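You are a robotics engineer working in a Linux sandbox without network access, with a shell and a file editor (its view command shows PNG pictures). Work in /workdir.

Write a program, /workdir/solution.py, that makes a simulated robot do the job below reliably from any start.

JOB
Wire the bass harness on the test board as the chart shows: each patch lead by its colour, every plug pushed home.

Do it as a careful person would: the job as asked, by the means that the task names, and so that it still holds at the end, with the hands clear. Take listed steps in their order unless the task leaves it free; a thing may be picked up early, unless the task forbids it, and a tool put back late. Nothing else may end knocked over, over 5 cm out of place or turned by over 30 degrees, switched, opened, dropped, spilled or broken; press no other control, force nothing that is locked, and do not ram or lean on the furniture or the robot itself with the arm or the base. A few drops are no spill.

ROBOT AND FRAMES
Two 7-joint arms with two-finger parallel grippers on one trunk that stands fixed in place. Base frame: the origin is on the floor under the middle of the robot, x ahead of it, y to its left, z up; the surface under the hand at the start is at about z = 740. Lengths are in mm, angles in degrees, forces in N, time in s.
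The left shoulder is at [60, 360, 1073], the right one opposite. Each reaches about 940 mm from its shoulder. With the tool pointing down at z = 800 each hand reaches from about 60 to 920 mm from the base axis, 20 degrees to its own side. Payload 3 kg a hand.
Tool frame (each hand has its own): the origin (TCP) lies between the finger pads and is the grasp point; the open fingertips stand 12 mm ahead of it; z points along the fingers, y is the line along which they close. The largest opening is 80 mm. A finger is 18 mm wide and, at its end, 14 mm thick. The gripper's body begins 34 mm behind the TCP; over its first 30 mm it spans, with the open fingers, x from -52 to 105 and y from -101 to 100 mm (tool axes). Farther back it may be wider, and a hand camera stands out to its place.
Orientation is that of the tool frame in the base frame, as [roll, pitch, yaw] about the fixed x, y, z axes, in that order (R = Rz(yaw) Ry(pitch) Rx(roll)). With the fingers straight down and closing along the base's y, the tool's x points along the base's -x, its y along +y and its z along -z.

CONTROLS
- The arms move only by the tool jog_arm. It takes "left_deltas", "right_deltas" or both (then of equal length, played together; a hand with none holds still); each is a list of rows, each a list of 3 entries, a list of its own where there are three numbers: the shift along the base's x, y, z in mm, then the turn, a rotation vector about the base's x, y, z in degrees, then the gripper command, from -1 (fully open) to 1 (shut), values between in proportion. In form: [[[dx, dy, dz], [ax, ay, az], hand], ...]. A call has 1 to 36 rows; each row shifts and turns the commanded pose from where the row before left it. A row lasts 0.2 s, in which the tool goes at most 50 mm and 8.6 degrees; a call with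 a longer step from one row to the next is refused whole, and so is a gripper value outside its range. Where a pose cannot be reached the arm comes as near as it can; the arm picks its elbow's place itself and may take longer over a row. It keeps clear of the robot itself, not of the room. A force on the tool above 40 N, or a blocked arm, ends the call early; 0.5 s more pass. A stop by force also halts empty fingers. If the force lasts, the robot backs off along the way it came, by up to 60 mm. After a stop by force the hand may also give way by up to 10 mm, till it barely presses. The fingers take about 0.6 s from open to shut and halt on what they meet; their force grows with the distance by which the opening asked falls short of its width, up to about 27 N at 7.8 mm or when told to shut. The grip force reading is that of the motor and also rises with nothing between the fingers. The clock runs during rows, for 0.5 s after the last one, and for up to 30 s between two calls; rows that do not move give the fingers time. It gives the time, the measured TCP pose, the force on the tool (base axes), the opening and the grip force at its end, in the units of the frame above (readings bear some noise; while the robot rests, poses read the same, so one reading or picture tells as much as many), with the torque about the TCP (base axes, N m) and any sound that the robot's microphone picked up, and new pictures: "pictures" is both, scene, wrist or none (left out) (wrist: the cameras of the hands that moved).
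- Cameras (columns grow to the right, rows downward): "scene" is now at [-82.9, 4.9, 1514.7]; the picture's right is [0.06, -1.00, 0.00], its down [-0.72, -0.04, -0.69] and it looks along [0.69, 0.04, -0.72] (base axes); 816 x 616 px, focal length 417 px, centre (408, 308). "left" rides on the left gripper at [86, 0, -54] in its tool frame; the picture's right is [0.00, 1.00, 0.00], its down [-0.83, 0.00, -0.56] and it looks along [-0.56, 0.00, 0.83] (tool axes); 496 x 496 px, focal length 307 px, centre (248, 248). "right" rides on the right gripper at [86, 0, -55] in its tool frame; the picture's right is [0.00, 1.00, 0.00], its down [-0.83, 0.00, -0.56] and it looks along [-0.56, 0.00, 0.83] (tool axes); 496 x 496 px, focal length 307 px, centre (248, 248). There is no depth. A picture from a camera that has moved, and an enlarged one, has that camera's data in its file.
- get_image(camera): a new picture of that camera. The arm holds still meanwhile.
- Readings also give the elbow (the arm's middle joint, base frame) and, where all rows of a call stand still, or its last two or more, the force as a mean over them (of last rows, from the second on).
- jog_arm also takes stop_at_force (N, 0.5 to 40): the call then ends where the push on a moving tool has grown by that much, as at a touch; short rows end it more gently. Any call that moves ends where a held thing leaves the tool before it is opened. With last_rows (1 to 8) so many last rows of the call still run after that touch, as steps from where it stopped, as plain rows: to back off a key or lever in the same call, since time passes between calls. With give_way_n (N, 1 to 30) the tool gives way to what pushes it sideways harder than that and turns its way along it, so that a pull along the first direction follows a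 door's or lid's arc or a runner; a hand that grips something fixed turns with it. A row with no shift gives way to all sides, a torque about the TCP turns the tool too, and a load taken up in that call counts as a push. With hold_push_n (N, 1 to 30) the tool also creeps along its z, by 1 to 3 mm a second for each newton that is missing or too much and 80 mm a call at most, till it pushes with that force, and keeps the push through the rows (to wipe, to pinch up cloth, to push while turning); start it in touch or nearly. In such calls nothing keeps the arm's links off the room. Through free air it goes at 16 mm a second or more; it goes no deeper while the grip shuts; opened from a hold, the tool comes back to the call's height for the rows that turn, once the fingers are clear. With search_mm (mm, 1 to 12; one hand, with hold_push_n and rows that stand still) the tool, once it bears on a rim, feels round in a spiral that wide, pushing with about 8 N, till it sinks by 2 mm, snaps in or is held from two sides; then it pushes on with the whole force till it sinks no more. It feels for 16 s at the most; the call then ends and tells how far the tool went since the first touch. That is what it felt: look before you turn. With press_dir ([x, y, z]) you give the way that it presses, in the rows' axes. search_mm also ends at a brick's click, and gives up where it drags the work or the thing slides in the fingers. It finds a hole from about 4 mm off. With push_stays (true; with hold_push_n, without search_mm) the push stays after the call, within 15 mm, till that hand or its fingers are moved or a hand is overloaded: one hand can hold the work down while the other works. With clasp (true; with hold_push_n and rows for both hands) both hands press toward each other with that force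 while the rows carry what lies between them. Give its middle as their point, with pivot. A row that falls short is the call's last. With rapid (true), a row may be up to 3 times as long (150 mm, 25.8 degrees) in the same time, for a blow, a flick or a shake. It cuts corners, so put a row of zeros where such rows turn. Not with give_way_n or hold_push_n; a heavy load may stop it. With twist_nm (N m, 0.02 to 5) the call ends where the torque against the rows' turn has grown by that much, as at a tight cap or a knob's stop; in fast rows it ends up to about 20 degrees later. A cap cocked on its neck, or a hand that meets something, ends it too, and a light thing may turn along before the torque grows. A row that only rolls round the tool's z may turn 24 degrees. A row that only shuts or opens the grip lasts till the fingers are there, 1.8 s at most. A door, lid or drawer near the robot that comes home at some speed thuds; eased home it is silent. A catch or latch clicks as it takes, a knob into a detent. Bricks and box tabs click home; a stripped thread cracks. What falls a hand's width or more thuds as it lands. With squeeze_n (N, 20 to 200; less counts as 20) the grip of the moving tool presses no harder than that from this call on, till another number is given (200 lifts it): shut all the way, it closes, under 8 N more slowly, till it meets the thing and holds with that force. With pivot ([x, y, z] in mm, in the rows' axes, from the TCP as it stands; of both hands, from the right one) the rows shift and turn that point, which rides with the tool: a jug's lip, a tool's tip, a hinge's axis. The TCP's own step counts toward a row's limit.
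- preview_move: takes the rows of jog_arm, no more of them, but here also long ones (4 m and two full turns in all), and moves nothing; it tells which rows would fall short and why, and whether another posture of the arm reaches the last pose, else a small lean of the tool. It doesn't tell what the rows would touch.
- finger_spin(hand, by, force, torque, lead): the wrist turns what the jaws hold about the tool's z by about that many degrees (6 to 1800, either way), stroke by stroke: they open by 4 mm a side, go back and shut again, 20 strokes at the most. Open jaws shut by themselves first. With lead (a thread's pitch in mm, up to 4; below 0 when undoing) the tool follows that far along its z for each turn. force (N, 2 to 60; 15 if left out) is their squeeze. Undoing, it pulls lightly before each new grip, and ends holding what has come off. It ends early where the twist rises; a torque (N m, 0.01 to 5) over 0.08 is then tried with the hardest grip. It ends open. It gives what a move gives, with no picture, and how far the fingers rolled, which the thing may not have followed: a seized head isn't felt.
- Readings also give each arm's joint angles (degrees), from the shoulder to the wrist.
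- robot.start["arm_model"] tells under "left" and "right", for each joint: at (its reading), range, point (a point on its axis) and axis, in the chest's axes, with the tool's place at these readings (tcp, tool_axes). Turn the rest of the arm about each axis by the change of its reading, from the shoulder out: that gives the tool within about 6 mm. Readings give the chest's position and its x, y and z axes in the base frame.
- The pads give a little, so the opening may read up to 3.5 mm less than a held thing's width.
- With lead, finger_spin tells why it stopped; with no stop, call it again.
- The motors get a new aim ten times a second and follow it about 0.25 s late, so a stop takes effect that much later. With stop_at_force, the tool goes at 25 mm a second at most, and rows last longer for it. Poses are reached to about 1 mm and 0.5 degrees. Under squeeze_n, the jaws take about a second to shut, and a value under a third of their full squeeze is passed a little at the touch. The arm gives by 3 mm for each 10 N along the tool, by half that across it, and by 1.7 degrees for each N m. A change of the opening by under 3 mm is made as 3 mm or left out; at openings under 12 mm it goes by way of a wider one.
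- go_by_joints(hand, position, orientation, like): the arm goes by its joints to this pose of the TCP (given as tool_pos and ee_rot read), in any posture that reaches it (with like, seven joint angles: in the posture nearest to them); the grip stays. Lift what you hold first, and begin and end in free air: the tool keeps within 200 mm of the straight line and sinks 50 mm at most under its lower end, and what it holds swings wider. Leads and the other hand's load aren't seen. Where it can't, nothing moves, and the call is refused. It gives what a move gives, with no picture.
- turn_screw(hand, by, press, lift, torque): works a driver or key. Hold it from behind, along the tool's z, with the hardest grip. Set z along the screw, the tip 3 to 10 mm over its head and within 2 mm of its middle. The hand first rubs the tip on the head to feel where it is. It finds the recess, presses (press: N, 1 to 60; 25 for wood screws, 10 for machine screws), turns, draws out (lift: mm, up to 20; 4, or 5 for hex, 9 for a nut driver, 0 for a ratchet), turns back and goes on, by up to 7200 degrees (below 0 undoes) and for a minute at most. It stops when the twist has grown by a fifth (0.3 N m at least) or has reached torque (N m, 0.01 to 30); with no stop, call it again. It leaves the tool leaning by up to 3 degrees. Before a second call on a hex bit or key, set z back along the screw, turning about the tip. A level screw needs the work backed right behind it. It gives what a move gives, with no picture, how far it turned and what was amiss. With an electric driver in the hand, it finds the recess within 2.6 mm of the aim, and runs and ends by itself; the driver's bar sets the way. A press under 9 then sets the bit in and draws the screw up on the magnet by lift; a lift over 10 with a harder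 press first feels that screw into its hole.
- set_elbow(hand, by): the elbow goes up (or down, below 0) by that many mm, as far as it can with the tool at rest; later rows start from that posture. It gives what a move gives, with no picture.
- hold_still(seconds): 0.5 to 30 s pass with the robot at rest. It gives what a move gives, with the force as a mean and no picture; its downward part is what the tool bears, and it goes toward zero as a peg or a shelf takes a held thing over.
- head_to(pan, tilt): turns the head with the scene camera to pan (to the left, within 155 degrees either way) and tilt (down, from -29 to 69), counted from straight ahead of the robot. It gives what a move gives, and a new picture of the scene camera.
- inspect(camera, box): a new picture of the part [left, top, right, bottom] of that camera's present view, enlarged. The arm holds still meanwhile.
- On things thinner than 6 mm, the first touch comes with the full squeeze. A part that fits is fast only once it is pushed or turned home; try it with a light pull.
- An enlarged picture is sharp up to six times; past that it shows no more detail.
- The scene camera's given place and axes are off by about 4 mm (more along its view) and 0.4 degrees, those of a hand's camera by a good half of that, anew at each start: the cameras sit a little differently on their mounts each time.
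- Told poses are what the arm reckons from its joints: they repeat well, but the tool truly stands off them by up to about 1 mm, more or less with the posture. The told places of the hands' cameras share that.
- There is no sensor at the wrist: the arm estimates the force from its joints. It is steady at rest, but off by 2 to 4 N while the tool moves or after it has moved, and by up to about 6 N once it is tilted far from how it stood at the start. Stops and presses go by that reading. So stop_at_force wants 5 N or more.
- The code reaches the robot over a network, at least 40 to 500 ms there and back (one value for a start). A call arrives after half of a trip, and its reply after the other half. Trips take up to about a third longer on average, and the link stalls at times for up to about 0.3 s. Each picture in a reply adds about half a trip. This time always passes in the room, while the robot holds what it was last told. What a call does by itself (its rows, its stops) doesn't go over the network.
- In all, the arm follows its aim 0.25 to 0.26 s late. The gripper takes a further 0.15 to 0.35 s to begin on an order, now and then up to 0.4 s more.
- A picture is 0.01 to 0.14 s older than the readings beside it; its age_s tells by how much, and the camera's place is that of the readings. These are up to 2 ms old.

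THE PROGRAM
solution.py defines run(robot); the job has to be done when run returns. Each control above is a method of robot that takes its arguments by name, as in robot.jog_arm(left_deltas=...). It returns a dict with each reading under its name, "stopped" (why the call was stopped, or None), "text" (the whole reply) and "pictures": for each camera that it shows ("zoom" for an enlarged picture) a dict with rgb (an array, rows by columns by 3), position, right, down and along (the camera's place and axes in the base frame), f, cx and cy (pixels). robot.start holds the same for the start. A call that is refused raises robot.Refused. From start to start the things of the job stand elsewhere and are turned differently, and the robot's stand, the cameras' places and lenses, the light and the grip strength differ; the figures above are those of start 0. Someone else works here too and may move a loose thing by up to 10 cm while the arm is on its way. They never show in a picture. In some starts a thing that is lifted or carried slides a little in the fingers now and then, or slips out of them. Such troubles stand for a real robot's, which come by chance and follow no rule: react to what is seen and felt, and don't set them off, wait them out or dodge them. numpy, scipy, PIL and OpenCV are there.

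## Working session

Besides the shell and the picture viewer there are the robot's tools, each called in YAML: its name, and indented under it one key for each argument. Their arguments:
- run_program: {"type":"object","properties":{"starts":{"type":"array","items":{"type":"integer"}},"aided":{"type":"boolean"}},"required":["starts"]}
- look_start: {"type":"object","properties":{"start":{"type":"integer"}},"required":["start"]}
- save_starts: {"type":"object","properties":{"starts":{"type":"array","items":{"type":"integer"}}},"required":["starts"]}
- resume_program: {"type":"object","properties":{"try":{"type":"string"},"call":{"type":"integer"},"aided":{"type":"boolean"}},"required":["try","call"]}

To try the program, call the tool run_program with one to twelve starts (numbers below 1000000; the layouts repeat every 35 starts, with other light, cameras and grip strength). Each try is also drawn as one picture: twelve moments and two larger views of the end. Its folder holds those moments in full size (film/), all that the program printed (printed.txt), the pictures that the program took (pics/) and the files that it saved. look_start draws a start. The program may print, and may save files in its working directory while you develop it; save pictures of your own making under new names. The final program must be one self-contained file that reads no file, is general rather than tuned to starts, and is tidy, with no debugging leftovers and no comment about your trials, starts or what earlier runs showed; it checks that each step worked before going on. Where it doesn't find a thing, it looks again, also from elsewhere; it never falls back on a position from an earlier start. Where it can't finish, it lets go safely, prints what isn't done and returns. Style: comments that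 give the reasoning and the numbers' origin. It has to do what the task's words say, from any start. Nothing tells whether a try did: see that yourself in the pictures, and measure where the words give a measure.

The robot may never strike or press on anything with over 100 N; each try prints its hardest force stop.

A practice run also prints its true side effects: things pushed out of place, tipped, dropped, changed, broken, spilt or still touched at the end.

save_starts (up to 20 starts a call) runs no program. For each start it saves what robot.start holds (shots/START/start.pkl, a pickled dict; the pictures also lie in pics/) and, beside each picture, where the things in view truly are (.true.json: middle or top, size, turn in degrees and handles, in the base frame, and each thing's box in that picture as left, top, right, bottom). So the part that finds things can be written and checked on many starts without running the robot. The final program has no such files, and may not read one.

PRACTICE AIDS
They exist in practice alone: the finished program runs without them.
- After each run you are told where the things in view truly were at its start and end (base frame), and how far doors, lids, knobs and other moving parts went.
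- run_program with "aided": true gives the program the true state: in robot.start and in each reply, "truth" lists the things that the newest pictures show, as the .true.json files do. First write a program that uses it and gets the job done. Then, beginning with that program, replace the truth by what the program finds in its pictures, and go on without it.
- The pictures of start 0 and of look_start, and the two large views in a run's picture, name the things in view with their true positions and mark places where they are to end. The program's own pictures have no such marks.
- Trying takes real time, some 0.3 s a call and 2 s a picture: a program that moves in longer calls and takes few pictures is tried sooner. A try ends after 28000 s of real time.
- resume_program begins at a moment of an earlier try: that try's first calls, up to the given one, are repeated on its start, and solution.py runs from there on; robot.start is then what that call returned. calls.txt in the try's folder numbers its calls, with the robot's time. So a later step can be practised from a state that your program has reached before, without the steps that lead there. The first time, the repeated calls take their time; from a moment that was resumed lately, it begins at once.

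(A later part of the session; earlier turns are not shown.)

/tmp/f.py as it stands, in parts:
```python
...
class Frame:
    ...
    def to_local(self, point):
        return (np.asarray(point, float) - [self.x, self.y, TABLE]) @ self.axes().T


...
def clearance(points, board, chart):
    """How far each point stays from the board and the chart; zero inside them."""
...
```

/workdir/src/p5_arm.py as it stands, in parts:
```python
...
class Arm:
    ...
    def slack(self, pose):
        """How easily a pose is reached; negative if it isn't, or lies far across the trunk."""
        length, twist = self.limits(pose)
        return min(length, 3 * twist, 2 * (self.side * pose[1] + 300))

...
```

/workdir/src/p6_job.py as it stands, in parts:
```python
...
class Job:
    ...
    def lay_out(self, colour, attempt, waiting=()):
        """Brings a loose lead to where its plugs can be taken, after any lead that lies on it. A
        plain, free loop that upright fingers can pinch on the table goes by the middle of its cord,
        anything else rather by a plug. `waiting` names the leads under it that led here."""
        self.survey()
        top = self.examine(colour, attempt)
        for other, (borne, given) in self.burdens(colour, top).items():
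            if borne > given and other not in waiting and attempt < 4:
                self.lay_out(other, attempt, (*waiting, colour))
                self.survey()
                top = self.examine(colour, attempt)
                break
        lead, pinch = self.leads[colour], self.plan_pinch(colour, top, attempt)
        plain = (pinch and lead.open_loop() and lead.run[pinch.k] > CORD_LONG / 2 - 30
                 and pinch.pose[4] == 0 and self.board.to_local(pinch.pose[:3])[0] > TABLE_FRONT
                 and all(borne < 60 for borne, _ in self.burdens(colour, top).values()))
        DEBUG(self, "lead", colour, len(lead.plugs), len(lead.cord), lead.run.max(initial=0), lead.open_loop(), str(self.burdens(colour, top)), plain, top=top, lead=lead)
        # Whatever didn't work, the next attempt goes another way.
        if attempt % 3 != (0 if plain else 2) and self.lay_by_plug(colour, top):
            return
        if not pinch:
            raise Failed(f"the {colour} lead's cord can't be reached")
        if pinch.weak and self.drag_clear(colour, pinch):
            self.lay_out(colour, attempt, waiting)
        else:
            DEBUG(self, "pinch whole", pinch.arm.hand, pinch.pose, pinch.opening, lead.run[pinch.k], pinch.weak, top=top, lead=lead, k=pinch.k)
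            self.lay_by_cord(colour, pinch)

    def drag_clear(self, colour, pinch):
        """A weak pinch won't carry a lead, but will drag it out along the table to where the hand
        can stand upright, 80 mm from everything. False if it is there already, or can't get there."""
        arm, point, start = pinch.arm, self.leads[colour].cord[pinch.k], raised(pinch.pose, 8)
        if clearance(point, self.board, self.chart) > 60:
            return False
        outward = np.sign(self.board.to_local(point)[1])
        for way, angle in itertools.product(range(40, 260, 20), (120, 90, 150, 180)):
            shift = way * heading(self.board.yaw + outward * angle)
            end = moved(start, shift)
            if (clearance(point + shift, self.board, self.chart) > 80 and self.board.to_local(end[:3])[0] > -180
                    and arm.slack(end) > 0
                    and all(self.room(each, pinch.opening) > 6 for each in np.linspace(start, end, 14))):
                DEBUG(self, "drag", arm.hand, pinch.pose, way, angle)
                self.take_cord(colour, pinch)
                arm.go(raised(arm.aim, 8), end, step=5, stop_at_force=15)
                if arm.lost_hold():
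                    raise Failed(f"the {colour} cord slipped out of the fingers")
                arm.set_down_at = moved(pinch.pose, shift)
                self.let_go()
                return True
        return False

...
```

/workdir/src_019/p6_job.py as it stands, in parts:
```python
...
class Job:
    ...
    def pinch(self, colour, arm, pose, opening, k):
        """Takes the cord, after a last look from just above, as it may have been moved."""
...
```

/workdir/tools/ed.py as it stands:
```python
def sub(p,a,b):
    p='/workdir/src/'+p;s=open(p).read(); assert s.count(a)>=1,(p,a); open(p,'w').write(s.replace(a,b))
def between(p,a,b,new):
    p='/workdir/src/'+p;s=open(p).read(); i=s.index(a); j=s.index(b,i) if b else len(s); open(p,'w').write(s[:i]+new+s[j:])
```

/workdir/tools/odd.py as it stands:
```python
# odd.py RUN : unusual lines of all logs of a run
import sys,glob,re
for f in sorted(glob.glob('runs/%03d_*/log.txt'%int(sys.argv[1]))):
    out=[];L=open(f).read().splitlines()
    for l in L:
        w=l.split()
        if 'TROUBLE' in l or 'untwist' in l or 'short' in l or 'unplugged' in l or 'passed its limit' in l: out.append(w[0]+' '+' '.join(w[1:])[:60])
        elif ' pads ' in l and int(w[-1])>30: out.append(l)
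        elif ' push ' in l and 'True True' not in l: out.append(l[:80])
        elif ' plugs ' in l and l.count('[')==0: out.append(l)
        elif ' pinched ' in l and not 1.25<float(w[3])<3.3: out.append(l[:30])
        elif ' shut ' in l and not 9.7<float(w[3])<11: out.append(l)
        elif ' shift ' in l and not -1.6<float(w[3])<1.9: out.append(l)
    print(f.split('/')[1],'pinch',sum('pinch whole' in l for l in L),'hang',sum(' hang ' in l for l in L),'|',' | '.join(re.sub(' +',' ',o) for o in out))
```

```bash
cd /workdir && cat src/p5_arm.py src/debug.py tools/exp.sh tools/build.sh
```

```text
# ==== One arm ===================================================================================

def tip_drop(pitch):
    """How far the lowest edge of the fingertips lies under the TCP."""
    return FINGER_END * np.cos(np.radians(pitch)) + FINGER_HALF * abs(np.sin(np.radians(pitch)))


BODY_POINTS = np.vstack([lattice(*part, 22 if part[4] > -200 else 60) for part in HAND_PARTS])


def finger_points(opening):
    """Points along the edges of both fingers, in the tool frame."""
    rings = [finger_corners(opening, side).reshape(3, 8, 3) for side in (-1, 1)]
    return np.vstack([(ring[k] + share * (ring[k + 1] - ring[k]))
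                      for ring in rings for k in (0, 1) for share in (0, 0.5, 1)])


class Arm:
    """The robot's rows are steps from the pose last commanded, so this class keeps that pose."""

    def __init__(self, robot, hand):
        self.robot, self.hand = robot, hand
        self.side = 1 if hand == "left" else -1
        self.shoulder = np.array([60.0, 360.0 * self.side, 1073.0])     # task description
        self.home = pose_of([400, 515 * self.side, 1060])   # leaves the table in the head camera's view
        self.reply = robot.start
        self.aim = np.zeros(6)
        self.aim = self.pose()
        self.opening = 80.0
        self.camera_error = None                # true place of its camera less the told one, tool axes
        self.set_down_at = self.aim             # where what it holds goes if a step fails

    # ---- readings
    def pose(self):
        axes = Rotation.from_euler("xyz", self.reply[self.hand + "_ee_rot"], degrees=True).as_matrix()
        yaw, roll, pitch = Rotation.from_matrix(axes @ np.diag([-1.0, 1, -1])).as_euler("ZXY", degrees=True)
        yaw = self.aim[3] + wrap(yaw - self.aim[3])     # counted on past half a turn, like the aim
        return pose_of(self.reply[self.hand + "_tool_pos"], yaw, -pitch, roll)

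    def width(self):
        return self.reply[self.hand + "_grip_width"]

    def parked(self):
        return abs(self.aim - self.home).max() < 3

    def holds(self):
        """Shut fingers read 0 when empty; the pads give, so the 4 mm cord reads about 2."""
        return self.opening == 0 and self.width() > 0.7

    def lost_hold(self):
        return self.opening == 0 and not self.holds()

    def heard(self, sound):
        return any(line.startswith("heard") and sound in line for line in self.reply["text"].splitlines())

    # ---- reach
    def limits(self, pose):
        """How much is left at a pose of the arm's length, in mm, and of its last joint's range,
        in degrees. The wrist's middle lies 207 mm behind the TCP and 88 mm aside, and gets 715 mm
        from the shoulder at most; the joint turns 119 degrees outward and 209 inward (arm_model)."""
        axes = tool_axes(*pose[3:])
        flange = pose[:3] - 207 * axes[:, 2] - self.shoulder
        out = flange - axes[:, 2] * (flange @ axes[:, 2])
        out /= np.linalg.norm(out)
        twist = np.degrees(np.arctan2(-out @ axes[:, 1], -out @ axes[:, 0]))
        expected = pose[3] - np.degrees(np.arctan2(flange[1], flange[0]))
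        twist = self.side * (expected + wrap(twist - expected))
        return 705 - np.linalg.norm(flange - 88 * out), min(107 - twist, twist + 195)

    def slack(self, pose):
        """How easily a pose is reached; negative if it isn't, or lies far across the trunk."""
        length, twist = self.limits(pose)
        return min(length, 3 * twist, 2 * (self.side * pose[1] + 300))

    def within_reach(self, pose):
        """The pose, drawn level toward the shoulder as far as the arm's length demands."""
        inward = (self.shoulder - pose[:3]) * [1, 1, 0]
        nearer = (moved(pose, share * inward) for share in np.arange(0, 0.5, 0.01))
        return next((each for each in nearer if self.limits(each)[0] > 5), pose)

    # ---- moving
    def jog(self, rows, **options):
        """Plays rows; returns why they were stopped, or None."""
        options.setdefault("pictures", "none")
        self.reply = self.robot.jog_arm(**{self.hand + "_deltas": rows}, **options)
        if self.reply["stopped"]:
            DEBUG(None, "stop", options.get("stop_at_force"), len(rows), self.reply["stopped"][15:75], self.reply["stopped"][75:135])
            self.aim = self.pose()
        return self.reply["stopped"]

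    def rows_to(self, pose, step):
        """Rows for a straight move of at most `step` mm and 8 degrees each."""
        start, way = self.aim, pose - self.aim
        count = int(max(np.linalg.norm(way[:3]) / step, abs(way[3:]).sum() / 8)) + 1
        rows = []
        for k in range(count):
            a, b = start + way * k / count, start + way * (k + 1) / count
            turn = Rotation.from_matrix(tool_axes(*b[3:]) @ tool_axes(*a[3:]).T).as_rotvec(degrees=True)
            rows.append([(b - a)[:3].tolist(), turn.tolist(), 1 - self.opening / 40])
        self.aim = pose.copy()
        return rows

    def still(self, count):
        return [[[0, 0, 0], [0, 0, 0], 1 - self.opening / 40]] * count

    def move(self, *poses, step=40.0, rest=1, **options):
        """Goes through the poses; returns why it was stopped, or None."""
        rows = [row for pose in poses for row in self.rows_to(pose, step)] + self.still(rest)
        for k in range(0, len(rows), 36):
            if self.jog(rows[k:k + 36], **options):
                return self.reply["stopped"]
        return None

    def miss(self):
        return np.linalg.norm((self.pose() - self.aim)[:3])

    def go(self, *poses, **options):
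        """A move through free air, which has to arrive. After a stop under load the commanded
        pose is known to a few mm only; the miss in free air sets that right."""
        stopped = self.move(*poses, **options)
        if not stopped and self.miss() > 2.5:
            stopped = self.jog(self.still(3))   # it may just be late
        if not stopped and self.miss() > 2.5:
            DEBUG(None, "resync", self.aim, self.pose() - self.aim, self.force(), self.reply[self.hand + "_joint angles"])
            self.aim = self.pose()
            stopped = self.move(poses[-1], **{**options, "rest": 3})
        if stopped:
            raise Failed(f"the {self.hand} arm met with a force")
        if self.miss() > 6:
            DEBUG(None, "short", self.aim, self.pose(), self.force(), self.reply[self.hand + "_joint angles"])
            self.aim = self.pose()
            raise Failed(f"the {self.hand} arm didn't reach its aim")

    def untwist(self):
        """Brings the arm home in its starting posture, if the shoulder has swung round. Where
        that is refused, it goes home like any other arm."""
        joints = self.reply[self.hand + "_joint angles"]
        if max(abs(joints[0]), abs(joints[2])) < 110:
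            return
        self.move(self.within_reach(raised(self.aim, max(self.home[2] + 50 - self.aim[2], 0))))
        orientation = Rotation.from_matrix(tool_axes(*self.home[3:])).as_euler("xyz", degrees=True)
        try:
            self.reply = self.robot.go_by_joints(
                hand=self.hand, position=self.home[:3].tolist(), orientation=orientation.tolist(),
                like=list(self.robot.start[self.hand + "_joint angles"]))
        except self.robot.Refused:
            return
        DEBUG(None, "untwist", joints, self.reply[self.hand + "_joint angles"])
        self.aim = self.home
        self.aim = self.pose()

    def settle(self, pose):
        """The joints stick a little, so the arm stops up to 1 mm off its aim. Aiming past the
        pose by most of the miss halves that."""
        for _ in range(3):
            miss = pose - self.pose()
            if abs(miss[1:3]).max() < 0.35 and abs(miss[3:]).max() < 0.6:
                break
            self.go(self.aim + 0.7 * miss, rest=1)

    def grip(self, opening):
        """Five rows give the fingers their 0.6 s, and the delay before they begin."""
        self.opening, self.set_down_at = opening, self.aim
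        if self.jog(self.still(5)):             # a jolt at the table halts the fingers halfway
            self.jog(self.still(5))

    # ---- looking
    def view(self, picture, hidden=()):
        pose = self.pose()
        shift = 0.0 if self.camera_error is None else tool_axes(*pose[3:]) @ self.camera_error
        return View(picture, [*hidden, *self.own_parts()], shift)

    def own_parts(self):
        """The fingers and the hand's body, with a margin, as they cover the hand's picture."""
        pose, width = self.pose(), self.width()
        fingers = [np.vstack([finger_corners(width + more, side) + [0, 0, 1.5] for more in (-3, 5)])
                   for side in (-1, 1)]
        return [on_tool(pose, part) for part in fingers + [corners(-24, 34, -101, 101, -40, -31)]]

    def look(self, hidden=()):
        return self.view(self.robot.get_image(camera=self.hand)["pictures"][self.hand], hidden)

    def zoom(self, points):
        """An enlarged picture that holds these points. The camera's data come from the task
        description, which is close enough to choose the part."""
        pose = self.pose()
        right, down, along = [[0, 1, 0], [-0.83, 0, -0.56], [-0.56, 0, 0.83]] @ tool_axes(*pose[3:]).T
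        whole = View(dict(rgb=np.zeros((496, 496, 3)), position=on_tool(pose, CAMERA),
                          right=right, down=down, along=along, f=307, cx=248, cy=248))
        reply = self.robot.inspect(camera=self.hand, box=zoom_box(whole, points))
        return self.view(reply["pictures"]["zoom"])


def zoom_box(view, points):
    """A box of the picture's own shape round these points; six times is as sharp as it gets."""
    size = np.array(view.rgb.shape[1::-1])
    pixels = np.clip(view.project(points).reshape(-1, 2), 0, size)
    half = size / 2 * np.clip(((np.ptp(pixels, axis=0) + 12) / size).max(), 1 / 6, 1)
    middle = np.clip((pixels.min(0) + pixels.max(0)) / 2, half, size - half)
    return [int(a) for a in np.rint(np.r_[middle - half, middle + half])]


import pickle as _pk
_N=[0]
def DEBUG(job,*a,**k):
    f=lambda x:(np.round(x,1).tolist() if isinstance(x,(np.ndarray,float,np.floating)) else (x[:60] if isinstance(x,str) else x))
    _N[0]+=1
    with open('log.txt','a') as o: print(_N[0],'t%d'%max(m.reply['t'] for m in job.arms) if job else '  ',*[f(x) for x in a],file=o)
    if 'top' in k:
        top=k['top'];im=top.view.sample(top.grid)[...,::-1];im=im*(110/np.median(im[top.valid]));im[~top.valid]*=.4
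        im=np.ascontiguousarray(np.clip(im,0,255).astype(np.uint8)[::-1,::-1]);o=top.grid[-1,-1];cam=top.view.place
        def px(p):
            p=cam+(p-cam)*(o[2]-cam[2])/(p[2]-cam[2]);return (int(round(o[1]-p[1])),int(round(o[0]-p[0])))
        if 'lead' in k:
            L=k['lead']
            for p in L.cord: cv2.circle(im,px(p),0,(255,0,255) if p[2]<TABLE+7 else (0,255,255),-1)
            for g in L.gaps: cv2.circle(im,px(np.r_[g[:2],744]),0,(255,255,255),-1)
            for p in L.plugs: cv2.arrowedLine(im,px(p.at(14.)),px(p.at(44.)),(0,255,255),1,tipLength=.3)
            if 'k' in k:
                for p in footprint(a[2],a[3])[::3]: cv2.circle(im,px(p),0,(0,0,0),-1)
        cv2.imwrite('d%03d_%s.png'%(_N[0],a[0].split()[0]),im)
    if 'view' in k:
        m=k['arm'];v=k['view']
        _pk.dump(dict(rgb=v.rgb.astype(np.uint8),position=v.place,right=v.axes[0],down=v.axes[1],along=v.axes[2],f=v.f,cx=v.centre[0]+.5,cy=v.centre[1]+.5,pose=m.pose(),width=m.width(),colour=k['colour'],args=a,board=(job.board.x,job.board.y,job.board.yaw)),open('h%03d_%s.pkl'%(_N[0],a[0]),'wb'))
    if job and max(m.reply['t'] for m in job.arms)>TMAX and a[0]=='TROUBLE': raise Failed('debug time cap')
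TMAX=1500
Arm.force=lambda s:np.array(s.reply.get(s.hand+"_mean force",s.reply[s.hand+"_force"]),float)
#!/bin/bash
# exp.sh file : solution.py = program parts + this experiment's run()
cd /workdir; tools/build.sh; cat $1 >> solution.py
#!/bin/bash
# build.sh [out] [final]
cd /workdir
if [ "$2" = final ]; then cat src/p[0-9]*.py | grep -v '^ *DEBUG(' > $1; else cat src/p[0-9]*.py src/debug.py > ${1:-solution.py}; fi
```

```bash
cd /workdir && cat > /tmp/e1.py <<'EOF'
import sys; sys.path.insert(0,'tools')
from ed import *
sub('p6_job.py','''        if pinch.weak and self.drag_clear(colour, pinch):
            self.lay_out(colour, attempt, waiting)
        else:
''','''        if not (pinch.weak and self.drag_clear(colour, pinch)):
''')
sub('p6_job.py','''        """A weak pinch won't carry a lead, but will drag it out along the table to where the hand
        can stand upright, 80 mm from everything. False if it is there already, or can't get there."""
''','''        """A weak pinch won't carry a lead, but will drag it out along the table to where the hand
        can stand upright, 80 mm from everything; the next attempt then lays it out. False if it
        is there already, or can't get there."""
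''')
sub('p6_job.py','''            if (clearance(point + shift, self.board, self.chart) > 80 and self.board.to_local(end[:3])[0] > -180
                    and arm.slack(end) > 0
''','''            if (clearance(point + shift, self.board, self.chart) > 80
                    and self.board.to_local(end[:3])[0] > -180 and arm.slack(end) > 0
''')
EOF
python3 /tmp/e1.py; sed -n 262,288p src/p6_job.py; tools/build.sh; tools/build.sh /tmp/final.py final; python3 tools/lint.py /tmp/final.py; awk 'length>110' /tmp/final.py
```

```text
    def plan_pinch(self, colour, top, attempt):
        """The best way to pinch the cord near its middle, or None: with the fingers across it,
        only this cord between them, and the hand clear of the board and the chart. Later attempts
        aim beside the middle, so that the plugs will lie one behind the other. All costs are
        counted like millimetres off that aim."""
        lead, others, choices = self.leads[colour], top.others(colour), []
        own = lead.points()
        ideal = min(lead.run.max(initial=0), CORD_LONG / 2) if len(lead.plugs) == 2 else CORD_LONG / 2
        ideal -= (0, 0, 25, 0, 25, 110)[attempt % 6]
        ways = list(itertools.product((0, -22, 22), (0, -18, 18, -32, 32), (22.0, 13.0)))
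        for k in np.flatnonzero((lead.run > 20) & (lead.run < CORD_LONG - 20))[::2]:
            point, course = lead.cord[k], lead.course(k)
            along = np.degrees(np.arctan2(course[1], course[0]))
            overhang = 2 * max(TABLE_FRONT - 10 - self.board.to_local(point)[0], 0)     # it sags there
            for askew, pitch, opening in ways:
                cost = (abs(lead.run[k] - ideal) + abs(askew) / 2 + abs(pitch) / 2 + (22 - opening)
                        + 60 * course[2] ** 2 + overhang)
                choices += [(cost, k, wrap(along + askew + flip), pitch, opening) for flip in (0, 180)]
        best = (np.inf, None)
        for cost, k, yaw, pitch, opening in sorted(choices):
            if cost >= best[0]:
                break
            # The fingertips go past the cord, or till they touch what it lies on.
            point = lead.cord[k]
            pose = pose_of(point, yaw, pitch)
            pose[:3] -= (FINGER_END - 3) * tool_axes(*pose[3:])[:, 2]
unused globals []
unused defs ['__init__', '__init__', '__init__', '__init__']
unused attrs set()
unknown attrs set()
```

run_program:
  starts: [156,191,183,178,182,179,198,187,194,209,204,205]

```text
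start 156: the program ran to its end; ended at 743 s after 315 calls; force stops 0; side effects: none; picture: runs/028_start156/film.png
truly, at the start (base frame, mm): red patch lead middle [658.0, 343.0, 743.0]; red plug middle [761.0, 348.0, 746.0], turned -98.0 degrees; red plug middle [756.0, 310.0, 746.0], turned -98.0 degrees; white patch lead middle [691.0, -391.0, 743.0]; white plug middle [795.0, -381.0, 746.0], turned -126.0 degrees; white plug middle [773.0, -412.0, 746.0], turned -126.0 degrees; blue patch lead middle [720.0, 179.0, 743.0]; blue plug middle [823.0, 204.0, 746.0], turned -87.0 degrees; blue plug middle [826.0, 167.0, 746.0], turned -87.0 degrees; green patch lead middle [513.0, -508.0, 743.0]; green plug middle [614.0, -476.0, 746.0], turned -83.0 degrees; green plug middle [618.0, -514.0, 746.0], turned -83.0 degrees; wiring chart middle [856.0, -80.0, 873.0], turned -84.0 degrees
truly, at the end (base frame, mm): red patch lead middle [536.0, 21.0, 772.0]; red plug middle [629.0, -61.0, 780.0], turned 90.0 degrees; red plug middle [629.0, 103.0, 780.0], turned 90.0 degrees; white patch lead middle [539.0, -48.0, 765.0]; white plug middle [631.0, 15.0, 780.0], turned -90.0 degrees; white plug middle [631.0, -97.0, 780.0], turned 90.0 degrees; blue patch lead middle [533.0, -188.0, 761.0]; blue plug middle [632.0, -133.0, 780.0], turned -90.0 degrees; blue plug middle [632.0, -245.0, 780.0], turned -90.0 degrees; green patch lead middle [537.0, -250.0, 763.0]; green plug middle [632.0, -169.0, 780.0], turned -90.0 degrees; green plug middle [632.0, -333.0, 780.0], turned -90.0 degrees
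All eight plugs are home.

start 191: the program ran to its end; ended at 792 s after 358 calls; force stops 0; side effects: none; picture: runs/028_start191/film.png
truly, at the start (base frame, mm): red patch lead middle [658.0, 343.0, 743.0]; red plug middle [761.0, 348.0, 746.0], turned -98.0 degrees; red plug middle [756.0, 310.0, 746.0], turned -98.0 degrees; white patch lead middle [691.0, -391.0, 743.0]; white plug middle [795.0, -381.0, 746.0], turned -126.0 degrees; white plug middle [773.0, -412.0, 746.0], turned -126.0 degrees; blue patch lead middle [720.0, 179.0, 743.0]; blue plug middle [823.0, 204.0, 746.0], turned -87.0 degrees; blue plug middle [826.0, 167.0, 746.0], turned -87.0 degrees; green patch lead middle [513.0, -508.0, 743.0]; green plug middle [614.0, -476.0, 746.0], turned -83.0 degrees; green plug middle [618.0, -514.0, 746.0], turned -83.0 degrees; wiring chart middle [856.0, -80.0, 873.0], turned -84.0 degrees
truly, at the end (base frame, mm): red patch lead middle [538.0, 20.0, 760.0]; red plug middle [629.0, -61.0, 780.0], turned 90.0 degrees; red plug middle [629.0, 103.0, 780.0], turned 90.0 degrees; white patch lead middle [540.0, -64.0, 760.0]; white plug middle [631.0, 15.0, 780.0], turned -90.0 degrees; white plug middle [632.0, -97.0, 780.0], turned -90.0 degrees; blue patch lead middle [533.0, -189.0, 759.0]; blue plug middle [632.0, -133.0, 780.0], turned -90.0 degrees; blue plug middle [632.0, -245.0, 780.0], turned -90.0 degrees; green patch lead middle [538.0, -248.0, 761.0]; green plug middle [632.0, -169.0, 780.0], turned -90.0 degrees; green plug middle [632.0, -333.0, 780.0], turned -90.0 degrees
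All eight plugs are home.

start 183: the program ran to its end; ended at 628 s after 295 calls; force stops 0; side effects: none; picture: runs/028_start183/film.png
truly, at the start (base frame, mm): red patch lead middle [706.0, 265.0, 743.0]; red plug middle [809.0, 267.0, 746.0], turned -99.0 degrees; red plug middle [803.0, 229.0, 746.0], turned -99.0 degrees; white patch lead middle [535.0, -377.0, 743.0]; white plug middle [630.0, -425.0, 746.0], turned -127.0 degrees; white plug middle [607.0, -455.0, 746.0], turned -127.0 degrees; blue patch lead middle [704.0, 158.0, 743.0]; blue plug middle [783.0, 176.0, 746.0], turned -53.0 degrees; blue plug middle [806.0, 145.0, 746.0], turned -53.0 degrees; green patch lead middle [678.0, -518.0, 743.0]; green plug middle [767.0, -460.0, 746.0], turned -67.0 degrees; green plug middle [781.0, -495.0, 746.0], turned -67.0 degrees; wiring chart middle [867.0, -116.0, 873.0], turned -84.0 degrees
truly, at the end (base frame, mm): red patch lead middle [537.0, 21.0, 764.0]; red plug middle [629.0, -61.0, 780.0], turned 90.0 degrees; red plug middle [629.0, 103.0, 780.0], turned 90.0 degrees; white patch lead middle [532.0, -40.0, 762.0]; white plug middle [631.0, 15.0, 780.0], turned -90.0 degrees; white plug middle [632.0, -97.0, 780.0], turned -90.0 degrees; blue patch lead middle [548.0, -155.0, 762.0]; blue plug middle [631.0, -133.0, 780.0], turned -89.0 degrees; blue plug middle [632.0, -245.0, 780.0], turned -90.0 degrees; green patch lead middle [537.0, -250.0, 762.0]; green plug middle [631.0, -169.0, 780.0], turned -90.0 degrees; green plug middle [632.0, -333.0, 780.0], turned -90.0 degrees
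All eight plugs are home.

start 178: the program ran to its end; ended at 675 s after 276 calls; force stops 0; side effects: none; picture: runs/028_start178/film.png
truly, at the start (base frame, mm): red patch lead middle [455.0, 344.0, 743.0]; red plug middle [558.0, 344.0, 746.0], turned -100.0 degrees; red plug middle [551.0, 307.0, 746.0], turned -100.0 degrees; white patch lead middle [692.0, -331.0, 744.0]; white plug middle [755.0, -243.0, 746.0], turned -64.0 degrees; white plug middle [771.0, -277.0, 746.0], turned -64.0 degrees; blue patch lead middle [408.0, 212.0, 743.0]; blue plug middle [513.0, 226.0, 746.0], turned -93.0 degrees; blue plug middle [512.0, 188.0, 746.0], turned -93.0 degrees; green patch lead middle [667.0, -402.0, 743.0]; green plug middle [762.0, -449.0, 746.0], turned -127.0 degrees; green plug middle [739.0, -479.0, 746.0], turned -127.0 degrees; wiring chart middle [785.0, 58.0, 873.0], turned -91.0 degrees
truly, at the end (base frame, mm): red patch lead middle [488.0, 71.0, 762.0]; red plug middle [579.0, -11.0, 780.0], turned 90.0 degrees; red plug middle [579.0, 153.0, 780.0], turned 90.0 degrees; white patch lead middle [486.0, -8.0, 762.0]; white plug middle [581.0, 65.0, 780.0], turned -90.0 degrees; white plug middle [581.0, -47.0, 780.0], turned -90.0 degrees; blue patch lead middle [483.0, -145.0, 759.0]; blue plug middle [582.0, -83.0, 780.0], turned -90.0 degrees; blue plug middle [582.0, -195.0, 780.0], turned -90.0 degrees; green patch lead middle [488.0, -201.0, 761.0]; green plug middle [581.0, -119.0, 780.0], turned -90.0 degrees; green plug middle [582.0, -283.0, 780.0], turned -90.0 degrees
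All eight plugs are home.

start 182: the program ran to its end; ended at 735 s after 329 calls; force stops 0; side effects: none; picture: runs/028_start182/film.png
truly, at the start (base frame, mm): red patch lead middle [519.0, 284.0, 743.0]; red plug middle [617.0, 317.0, 746.0], turned -82.0 degrees; red plug middle [622.0, 279.0, 746.0], turned -82.0 degrees; white patch lead middle [750.0, -371.0, 743.0]; white plug middle [840.0, -338.0, 746.0], turned -124.0 degrees; white plug middle [819.0, -370.0, 746.0], turned -124.0 degrees; blue patch lead middle [494.0, 138.0, 743.0]; blue plug middle [572.0, 209.0, 746.0], turned -58.0 degrees; blue plug middle [592.0, 177.0, 746.0], turned -58.0 degrees; green patch lead middle [696.0, -497.0, 743.0]; green plug middle [802.0, -506.0, 746.0], turned -106.0 degrees; green plug middle [792.0, -543.0, 746.0], turned -106.0 degrees; wiring chart middle [856.0, -79.0, 873.0], turned -90.0 degrees
truly, at the end (base frame, mm): red patch lead middle [538.0, 21.0, 760.0]; red plug middle [629.0, 103.0, 780.0], turned -90.0 degrees; red plug middle [629.0, -61.0, 780.0], turned -90.0 degrees; white patch lead middle [540.0, -65.0, 761.0]; white plug middle [631.0, 15.0, 780.0], turned -90.0 degrees; white plug middle [631.0, -97.0, 780.0], turned -90.0 degrees; blue patch lead middle [533.0, -186.0, 761.0]; blue plug middle [631.0, -133.0, 780.0], turned -90.0 degrees; blue plug middle [631.0, -245.0, 780.0], turned -90.0 degrees; green patch lead middle [538.0, -249.0, 762.0]; green plug middle [631.0, -169.0, 780.0], turned -90.0 degrees; green plug middle [631.0, -333.0, 780.0], turned -90.0 degrees
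Trying again: the fingers came down on something.
All eight plugs are home.

start 179: the program ran to its end; ended at 644 s after 297 calls; force stops 0; side effects: none; picture: runs/028_start179/film.png
truly, at the start (base frame, mm): red patch lead middle [530.0, 274.0, 743.0]; red plug middle [618.0, 328.0, 746.0], turned -69.0 degrees; red plug middle [632.0, 293.0, 746.0], turned -69.0 degrees; white patch lead middle [648.0, -439.0, 743.0]; white plug middle [751.0, -411.0, 746.0], turned -85.0 degrees; white plug middle [754.0, -449.0, 746.0], turned -85.0 degrees; blue patch lead middle [743.0, 175.0, 743.0]; blue plug middle [840.0, 163.0, 746.0], turned -93.0 degrees; blue plug middle [838.0, 125.0, 746.0], turned -93.0 degrees; green patch lead middle [755.0, -465.0, 743.0]; green plug middle [854.0, -424.0, 746.0], turned -99.0 degrees; green plug middle [848.0, -461.0, 746.0], turned -99.0 degrees
truly, at the end (base frame, mm): red patch lead middle [588.0, 23.0, 762.0]; red plug middle [679.0, 103.0, 780.0], turned -90.0 degrees; white patch lead middle [581.0, -41.0, 766.0]; blue patch lead middle [587.0, -207.0, 763.0]; blue plug middle [681.0, -245.0, 780.0], turned 90.0 degrees; blue plug middle [681.0, -133.0, 780.0], turned 90.0 degrees; green patch lead middle [593.0, -247.0, 764.0]; green plug middle [681.0, -333.0, 780.0], turned 90.0 degrees; green plug middle [681.0, -169.0, 780.0], turned -90.0 degrees
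All eight plugs are home.

start 198: the program ran to its end; ended at 612 s after 290 calls; force stops 0; side effects: none; picture: runs/028_start198/film.png
truly, at the start (base frame, mm): red patch lead middle [742.0, 377.0, 743.0]; red plug middle [834.0, 424.0, 746.0], turned -73.0 degrees; red plug middle [844.0, 388.0, 746.0], turned -73.0 degrees; white patch lead middle [748.0, -363.0, 743.0]; white plug middle [847.0, -326.0, 746.0], turned -80.0 degrees; white plug middle [854.0, -364.0, 746.0], turned -80.0 degrees; blue patch lead middle [754.0, 273.0, 743.0]; blue plug middle [856.0, 267.0, 746.0], turned -96.0 degrees; blue plug middle [852.0, 229.0, 746.0], turned -96.0 degrees; green patch lead middle [779.0, -494.0, 743.0]; green plug middle [854.0, -419.0, 746.0], turned -56.0 degrees; green plug middle [875.0, -451.0, 746.0], turned -56.0 degrees
truly, at the end (base frame, mm): red patch lead middle [588.0, 121.0, 761.0]; red plug middle [679.0, 203.0, 780.0], turned -90.0 degrees; red plug middle [679.0, 39.0, 780.0], turned -90.0 degrees; white patch lead middle [582.0, 59.0, 764.0]; white plug middle [681.0, 3.0, 780.0], turned 90.0 degrees; white plug middle [681.0, 115.0, 780.0], turned 90.0 degrees; blue patch lead middle [583.0, -80.0, 762.0]; blue plug middle [681.0, -33.0, 780.0], turned -90.0 degrees; blue plug middle [681.0, -145.0, 780.0], turned -90.0 degrees; green patch lead middle [586.0, -152.0, 768.0]; green plug middle [681.0, -233.0, 780.0], turned 90.0 degrees; green plug middle [681.0, -69.0, 780.0], turned 90.0 degrees
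All eight plugs are home.

start 187: the program ran to its end; ended at 669 s after 303 calls; force stops 0; side effects: none; picture: runs/028_start187/film.png
truly, at the start (base frame, mm): red patch lead middle [639.0, 285.0, 743.0]; red plug middle [730.0, 336.0, 746.0], turned -71.0 degrees; red plug middle [742.0, 300.0, 746.0], turned -71.0 degrees; white patch lead middle [564.0, -427.0, 743.0]; white plug middle [669.0, -411.0, 746.0], turned -91.0 degrees; white plug middle [668.0, -449.0, 746.0], turned -91.0 degrees; blue patch lead middle [751.0, 76.0, 797.0]; blue plug middle [830.0, 64.0, 746.0], turned -88.0 degrees; green patch lead middle [729.0, -495.0, 743.0]; green plug middle [832.0, -527.0, 746.0], turned -126.0 degrees; green plug middle [810.0, -558.0, 746.0], turned -126.0 degrees
truly, at the end (base frame, mm): red patch lead middle [587.0, 22.0, 768.0]; red plug middle [679.0, 103.0, 780.0], turned -90.0 degrees; red plug middle [679.0, -61.0, 780.0], turned -90.0 degrees; white patch lead middle [580.0, -41.0, 772.0]; white plug middle [681.0, -97.0, 780.0], turned 90.0 degrees; white plug middle [681.0, 15.0, 780.0], turned 90.0 degrees; blue patch lead middle [586.0, -188.0, 754.0]; blue plug middle [681.0, -245.0, 780.0], turned 23.0 degrees; blue plug middle [681.0, -133.0, 780.0], turned 90.0 degrees; green patch lead middle [589.0, -254.0, 760.0]; green plug middle [681.0, -169.0, 780.0], turned -90.0 degrees; green plug middle [681.0, -333.0, 780.0], turned -90.0 degrees
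All eight plugs are home.

start 194: the program ran to its end; ended at 1049 s after 454 calls; force stops 0; side effects: none; picture: runs/028_start194/film.png
truly, at the start (base frame, mm): red patch lead middle [681.0, 298.0, 743.0]; red plug middle [772.0, 347.0, 746.0], turned -72.0 degrees; red plug middle [783.0, 311.0, 746.0], turned -72.0 degrees; white patch lead middle [577.0, -265.0, 743.0]; white plug middle [681.0, -243.0, 746.0], turned -89.0 degrees; white plug middle [682.0, -281.0, 746.0], turned -89.0 degrees; blue patch lead middle [825.0, 166.0, 770.0]; blue plug middle [915.0, 168.0, 746.0], turned -94.0 degrees; blue plug middle [913.0, 131.0, 746.0], turned -94.0 degrees; green patch lead middle [825.0, -479.0, 743.0]; green plug middle [915.0, -424.0, 746.0], turned -69.0 degrees; green plug middle [929.0, -459.0, 746.0], turned -69.0 degrees
truly, at the end (base frame, mm): red patch lead middle [639.0, 69.0, 761.0]; red plug middle [729.0, 153.0, 780.0], turned -90.0 degrees; white patch lead middle [633.0, 10.0, 761.0]; white plug middle [731.0, -47.0, 780.0], turned 90.0 degrees; white plug middle [731.0, 65.0, 780.0], turned 90.0 degrees; blue patch lead middle [655.0, -145.0, 764.0]; blue plug middle [731.0, -83.0, 780.0], turned 90.0 degrees; blue plug middle [731.0, -195.0, 780.0], turned -90.0 degrees; green patch lead middle [638.0, -201.0, 761.0]; green plug middle [731.0, -119.0, 780.0], turned -90.0 degrees; green plug middle [731.0, -283.0, 780.0], turned -90.0 degrees
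Trying again: the blue cord isn't where it was.
Trying again: the blue cord isn't where it was.
Trying again: the blue lead's cord can't be reached.
Trying again: the blue lead's cord can't be reached.
Trying again: the fingers missed the blue cord.
Trying again: the blue lead's cord can't be reached.
Trying again: the blue lead's cord can't be reached.
Trying again: the blue cord isn't where it was.
All eight plugs are home.

start 209: the program ran to its end; ended at 2476 s after 955 calls; force stops 0; side effects: none; picture: runs/028_start209/film.png
truly, at the start (base frame, mm): red patch lead middle [791.0, 262.0, 743.0]; red plug middle [862.0, 268.0, 746.0], turned -55.0 degrees; red plug middle [884.0, 237.0, 746.0], turned -55.0 degrees; white patch lead middle [532.0, -382.0, 743.0]; white plug middle [615.0, -317.0, 746.0], turned -62.0 degrees; white plug middle [633.0, -350.0, 746.0], turned -62.0 degrees; blue patch lead middle [625.0, 252.0, 743.0]; blue plug middle [703.0, 325.0, 746.0], turned -58.0 degrees; blue plug middle [723.0, 293.0, 746.0], turned -58.0 degrees; green patch lead middle [769.0, -327.0, 743.0]; green plug middle [874.0, -343.0, 746.0], turned -109.0 degrees; green plug middle [862.0, -379.0, 746.0], turned -109.0 degrees
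truly, at the end (base frame, mm): red patch lead middle [609.0, 131.0, 767.0]; red plug middle [679.0, 203.0, 780.0], turned 91.0 degrees; red plug middle [679.0, 39.0, 780.0], turned -90.0 degrees; white patch lead middle [593.0, 57.0, 762.0]; white plug middle [681.0, 115.0, 780.0], turned 90.0 degrees; white plug middle [681.0, 3.0, 780.0], turned 90.0 degrees; blue patch lead middle [583.0, -89.0, 760.0]; blue plug middle [681.0, -33.0, 780.0], turned -90.0 degrees; blue plug middle [681.0, -145.0, 780.0], turned -90.0 degrees; green patch lead middle [588.0, -148.0, 762.0]; green plug middle [681.0, -69.0, 780.0], turned -90.0 degrees; green plug middle [681.0, -233.0, 780.0], turned -90.0 degrees
All eight plugs are home.

start 204: the program ran to its end; ended at 630 s after 284 calls; force stops 0; side effects: none; picture: runs/028_start204/film.png
truly, at the start (base frame, mm): red patch lead middle [699.0, 395.0, 747.0]; red plug middle [783.0, 454.0, 746.0], turned -65.0 degrees; red plug middle [799.0, 420.0, 746.0], turned -65.0 degrees; white patch lead middle [809.0, -195.0, 745.0]; white plug middle [886.0, -144.0, 746.0], turned -111.0 degrees; white plug middle [872.0, -180.0, 746.0], turned -111.0 degrees; blue patch lead middle [622.0, 386.0, 743.0]; blue plug middle [727.0, 371.0, 746.0], turned -109.0 degrees; blue plug middle [715.0, 335.0, 746.0], turned -109.0 degrees; green patch lead middle [737.0, -266.0, 743.0]; green plug middle [845.0, -273.0, 746.0], turned -109.0 degrees; green plug middle [832.0, -309.0, 746.0], turned -109.0 degrees
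truly, at the end (base frame, mm): red patch lead middle [588.0, 172.0, 759.0]; red plug middle [679.0, 89.0, 780.0], turned 90.0 degrees; red plug middle [679.0, 253.0, 780.0], turned 90.0 degrees; white patch lead middle [647.0, 71.0, 775.0]; white plug middle [681.0, 165.0, 780.0], turned -90.0 degrees; white plug middle [681.0, 53.0, 780.0], turned -90.0 degrees; blue patch lead middle [583.0, -41.0, 760.0]; blue plug middle [682.0, -95.0, 780.0], turned 90.0 degrees; blue plug middle [681.0, 17.0, 780.0], turned 90.0 degrees; green patch lead middle [588.0, -102.0, 761.0]; green plug middle [681.0, -19.0, 780.0], turned -90.0 degrees; green plug middle [682.0, -183.0, 780.0], turned -90.0 degrees
All eight plugs are home.

start 205: the program ran to its end; ended at 554 s after 266 calls; force stops 0; side effects: none; picture: runs/028_start205/film.png
truly, at the start (base frame, mm): red patch lead middle [585.0, 379.0, 743.0]; red plug middle [686.0, 401.0, 746.0], turned -88.0 degrees; red plug middle [687.0, 363.0, 746.0], turned -88.0 degrees; white patch lead middle [609.0, -321.0, 743.0]; white plug middle [715.0, -321.0, 746.0], turned -100.0 degrees; white plug middle [708.0, -358.0, 746.0], turned -100.0 degrees; blue patch lead middle [772.0, 303.0, 743.0]; blue plug middle [877.0, 312.0, 746.0], turned -95.0 degrees; blue plug middle [874.0, 275.0, 746.0], turned -95.0 degrees; green patch lead middle [771.0, -362.0, 743.0]; green plug middle [873.0, -346.0, 746.0], turned -124.0 degrees; green plug middle [852.0, -378.0, 746.0], turned -124.0 degrees
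truly, at the end (base frame, mm): red patch lead middle [637.0, 120.0, 764.0]; white patch lead middle [632.0, 59.0, 763.0]; blue patch lead middle [632.0, -88.0, 762.0]; blue plug middle [731.0, -145.0, 780.0], turned 90.0 degrees; blue plug middle [731.0, -33.0, 780.0], turned 90.0 degrees; green patch lead middle [641.0, -163.0, 764.0]; green plug middle [731.0, -69.0, 780.0], turned -90.0 degrees; green plug middle [731.0, -233.0, 780.0], turned -90.0 degrees
All eight plugs are home.
```

```bash
cd /workdir && cp -r src src_028; python3 tools/odd.py 28 | cut -c1-190 | head -120
```

```text
028_start156 pinch 3 hang 2 | 36 t216 shut 2.0 | 52 t322 unplugged 1 10.0 True | 76 t442 pinched 1.0 [-0.5, 0.4
028_start178 pinch 1 hang 3 | 37 untwist [-117.0, -30.3, 141.6, 115.3, 30.5, 64.0, 5.9] [-24. | 107 t646 push 5 False True [2.5, 0.0, -0.1, 0.1, -0.5, -0.3] [-20.7, -2.5, 2.0]
028_start179 pinch 4 hang 1 | 97 t543 unplugged 7 10.4 True
028_start182 pinch 4 hang 2 | 59 t322 unplugged 1 10.3 True | 86 t490 TROUBLE the fingers came down on something | 88 shift blue 2.8 -40 | 89 shift blue -9.8 0
028_start183 pinch 3 hang 1 | 70 untwist [117.9, 37.2, -145.2, 149.3, 22.5, 64.4, -43.3] [9.3
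028_start187 pinch 4 hang 2 | 70 t409 unplugged 6 10.3 True
028_start191 pinch 3 hang 4 | 36 t192 shut 2.4 | 52 t293 unplugged 1 10.2 True | 62 t369 unplugged 1 10.2 True
028_start194 pinch 9 hang 3 | 63 pads 113 | 64 pads 31 | 72 t422 TROUBLE the blue cord isn't where it was | 75 t448 TROUBLE the blue cord isn't where it was | 77 t470 TROUBLE the blue lead's
028_start198 pinch 4 hang 0 | 73 untwist [-141.8, 53.9, 126.0, 147.0, -42.3, 76.5, 11.2] [-12
028_start204 pinch 4 hang 2 | 
028_start205 pinch 4 hang 0 | 
028_start209 pinch 3 hang 27 | 28 t226 unplugged 2 10.1 True | 38 t295 unplugged 2 10.1 True | 48 t365 unplugged 2 10.1 True | 58 t436 unplugged 2 10.1 True | 68 t508 unplugged 2 10.1 True |
```

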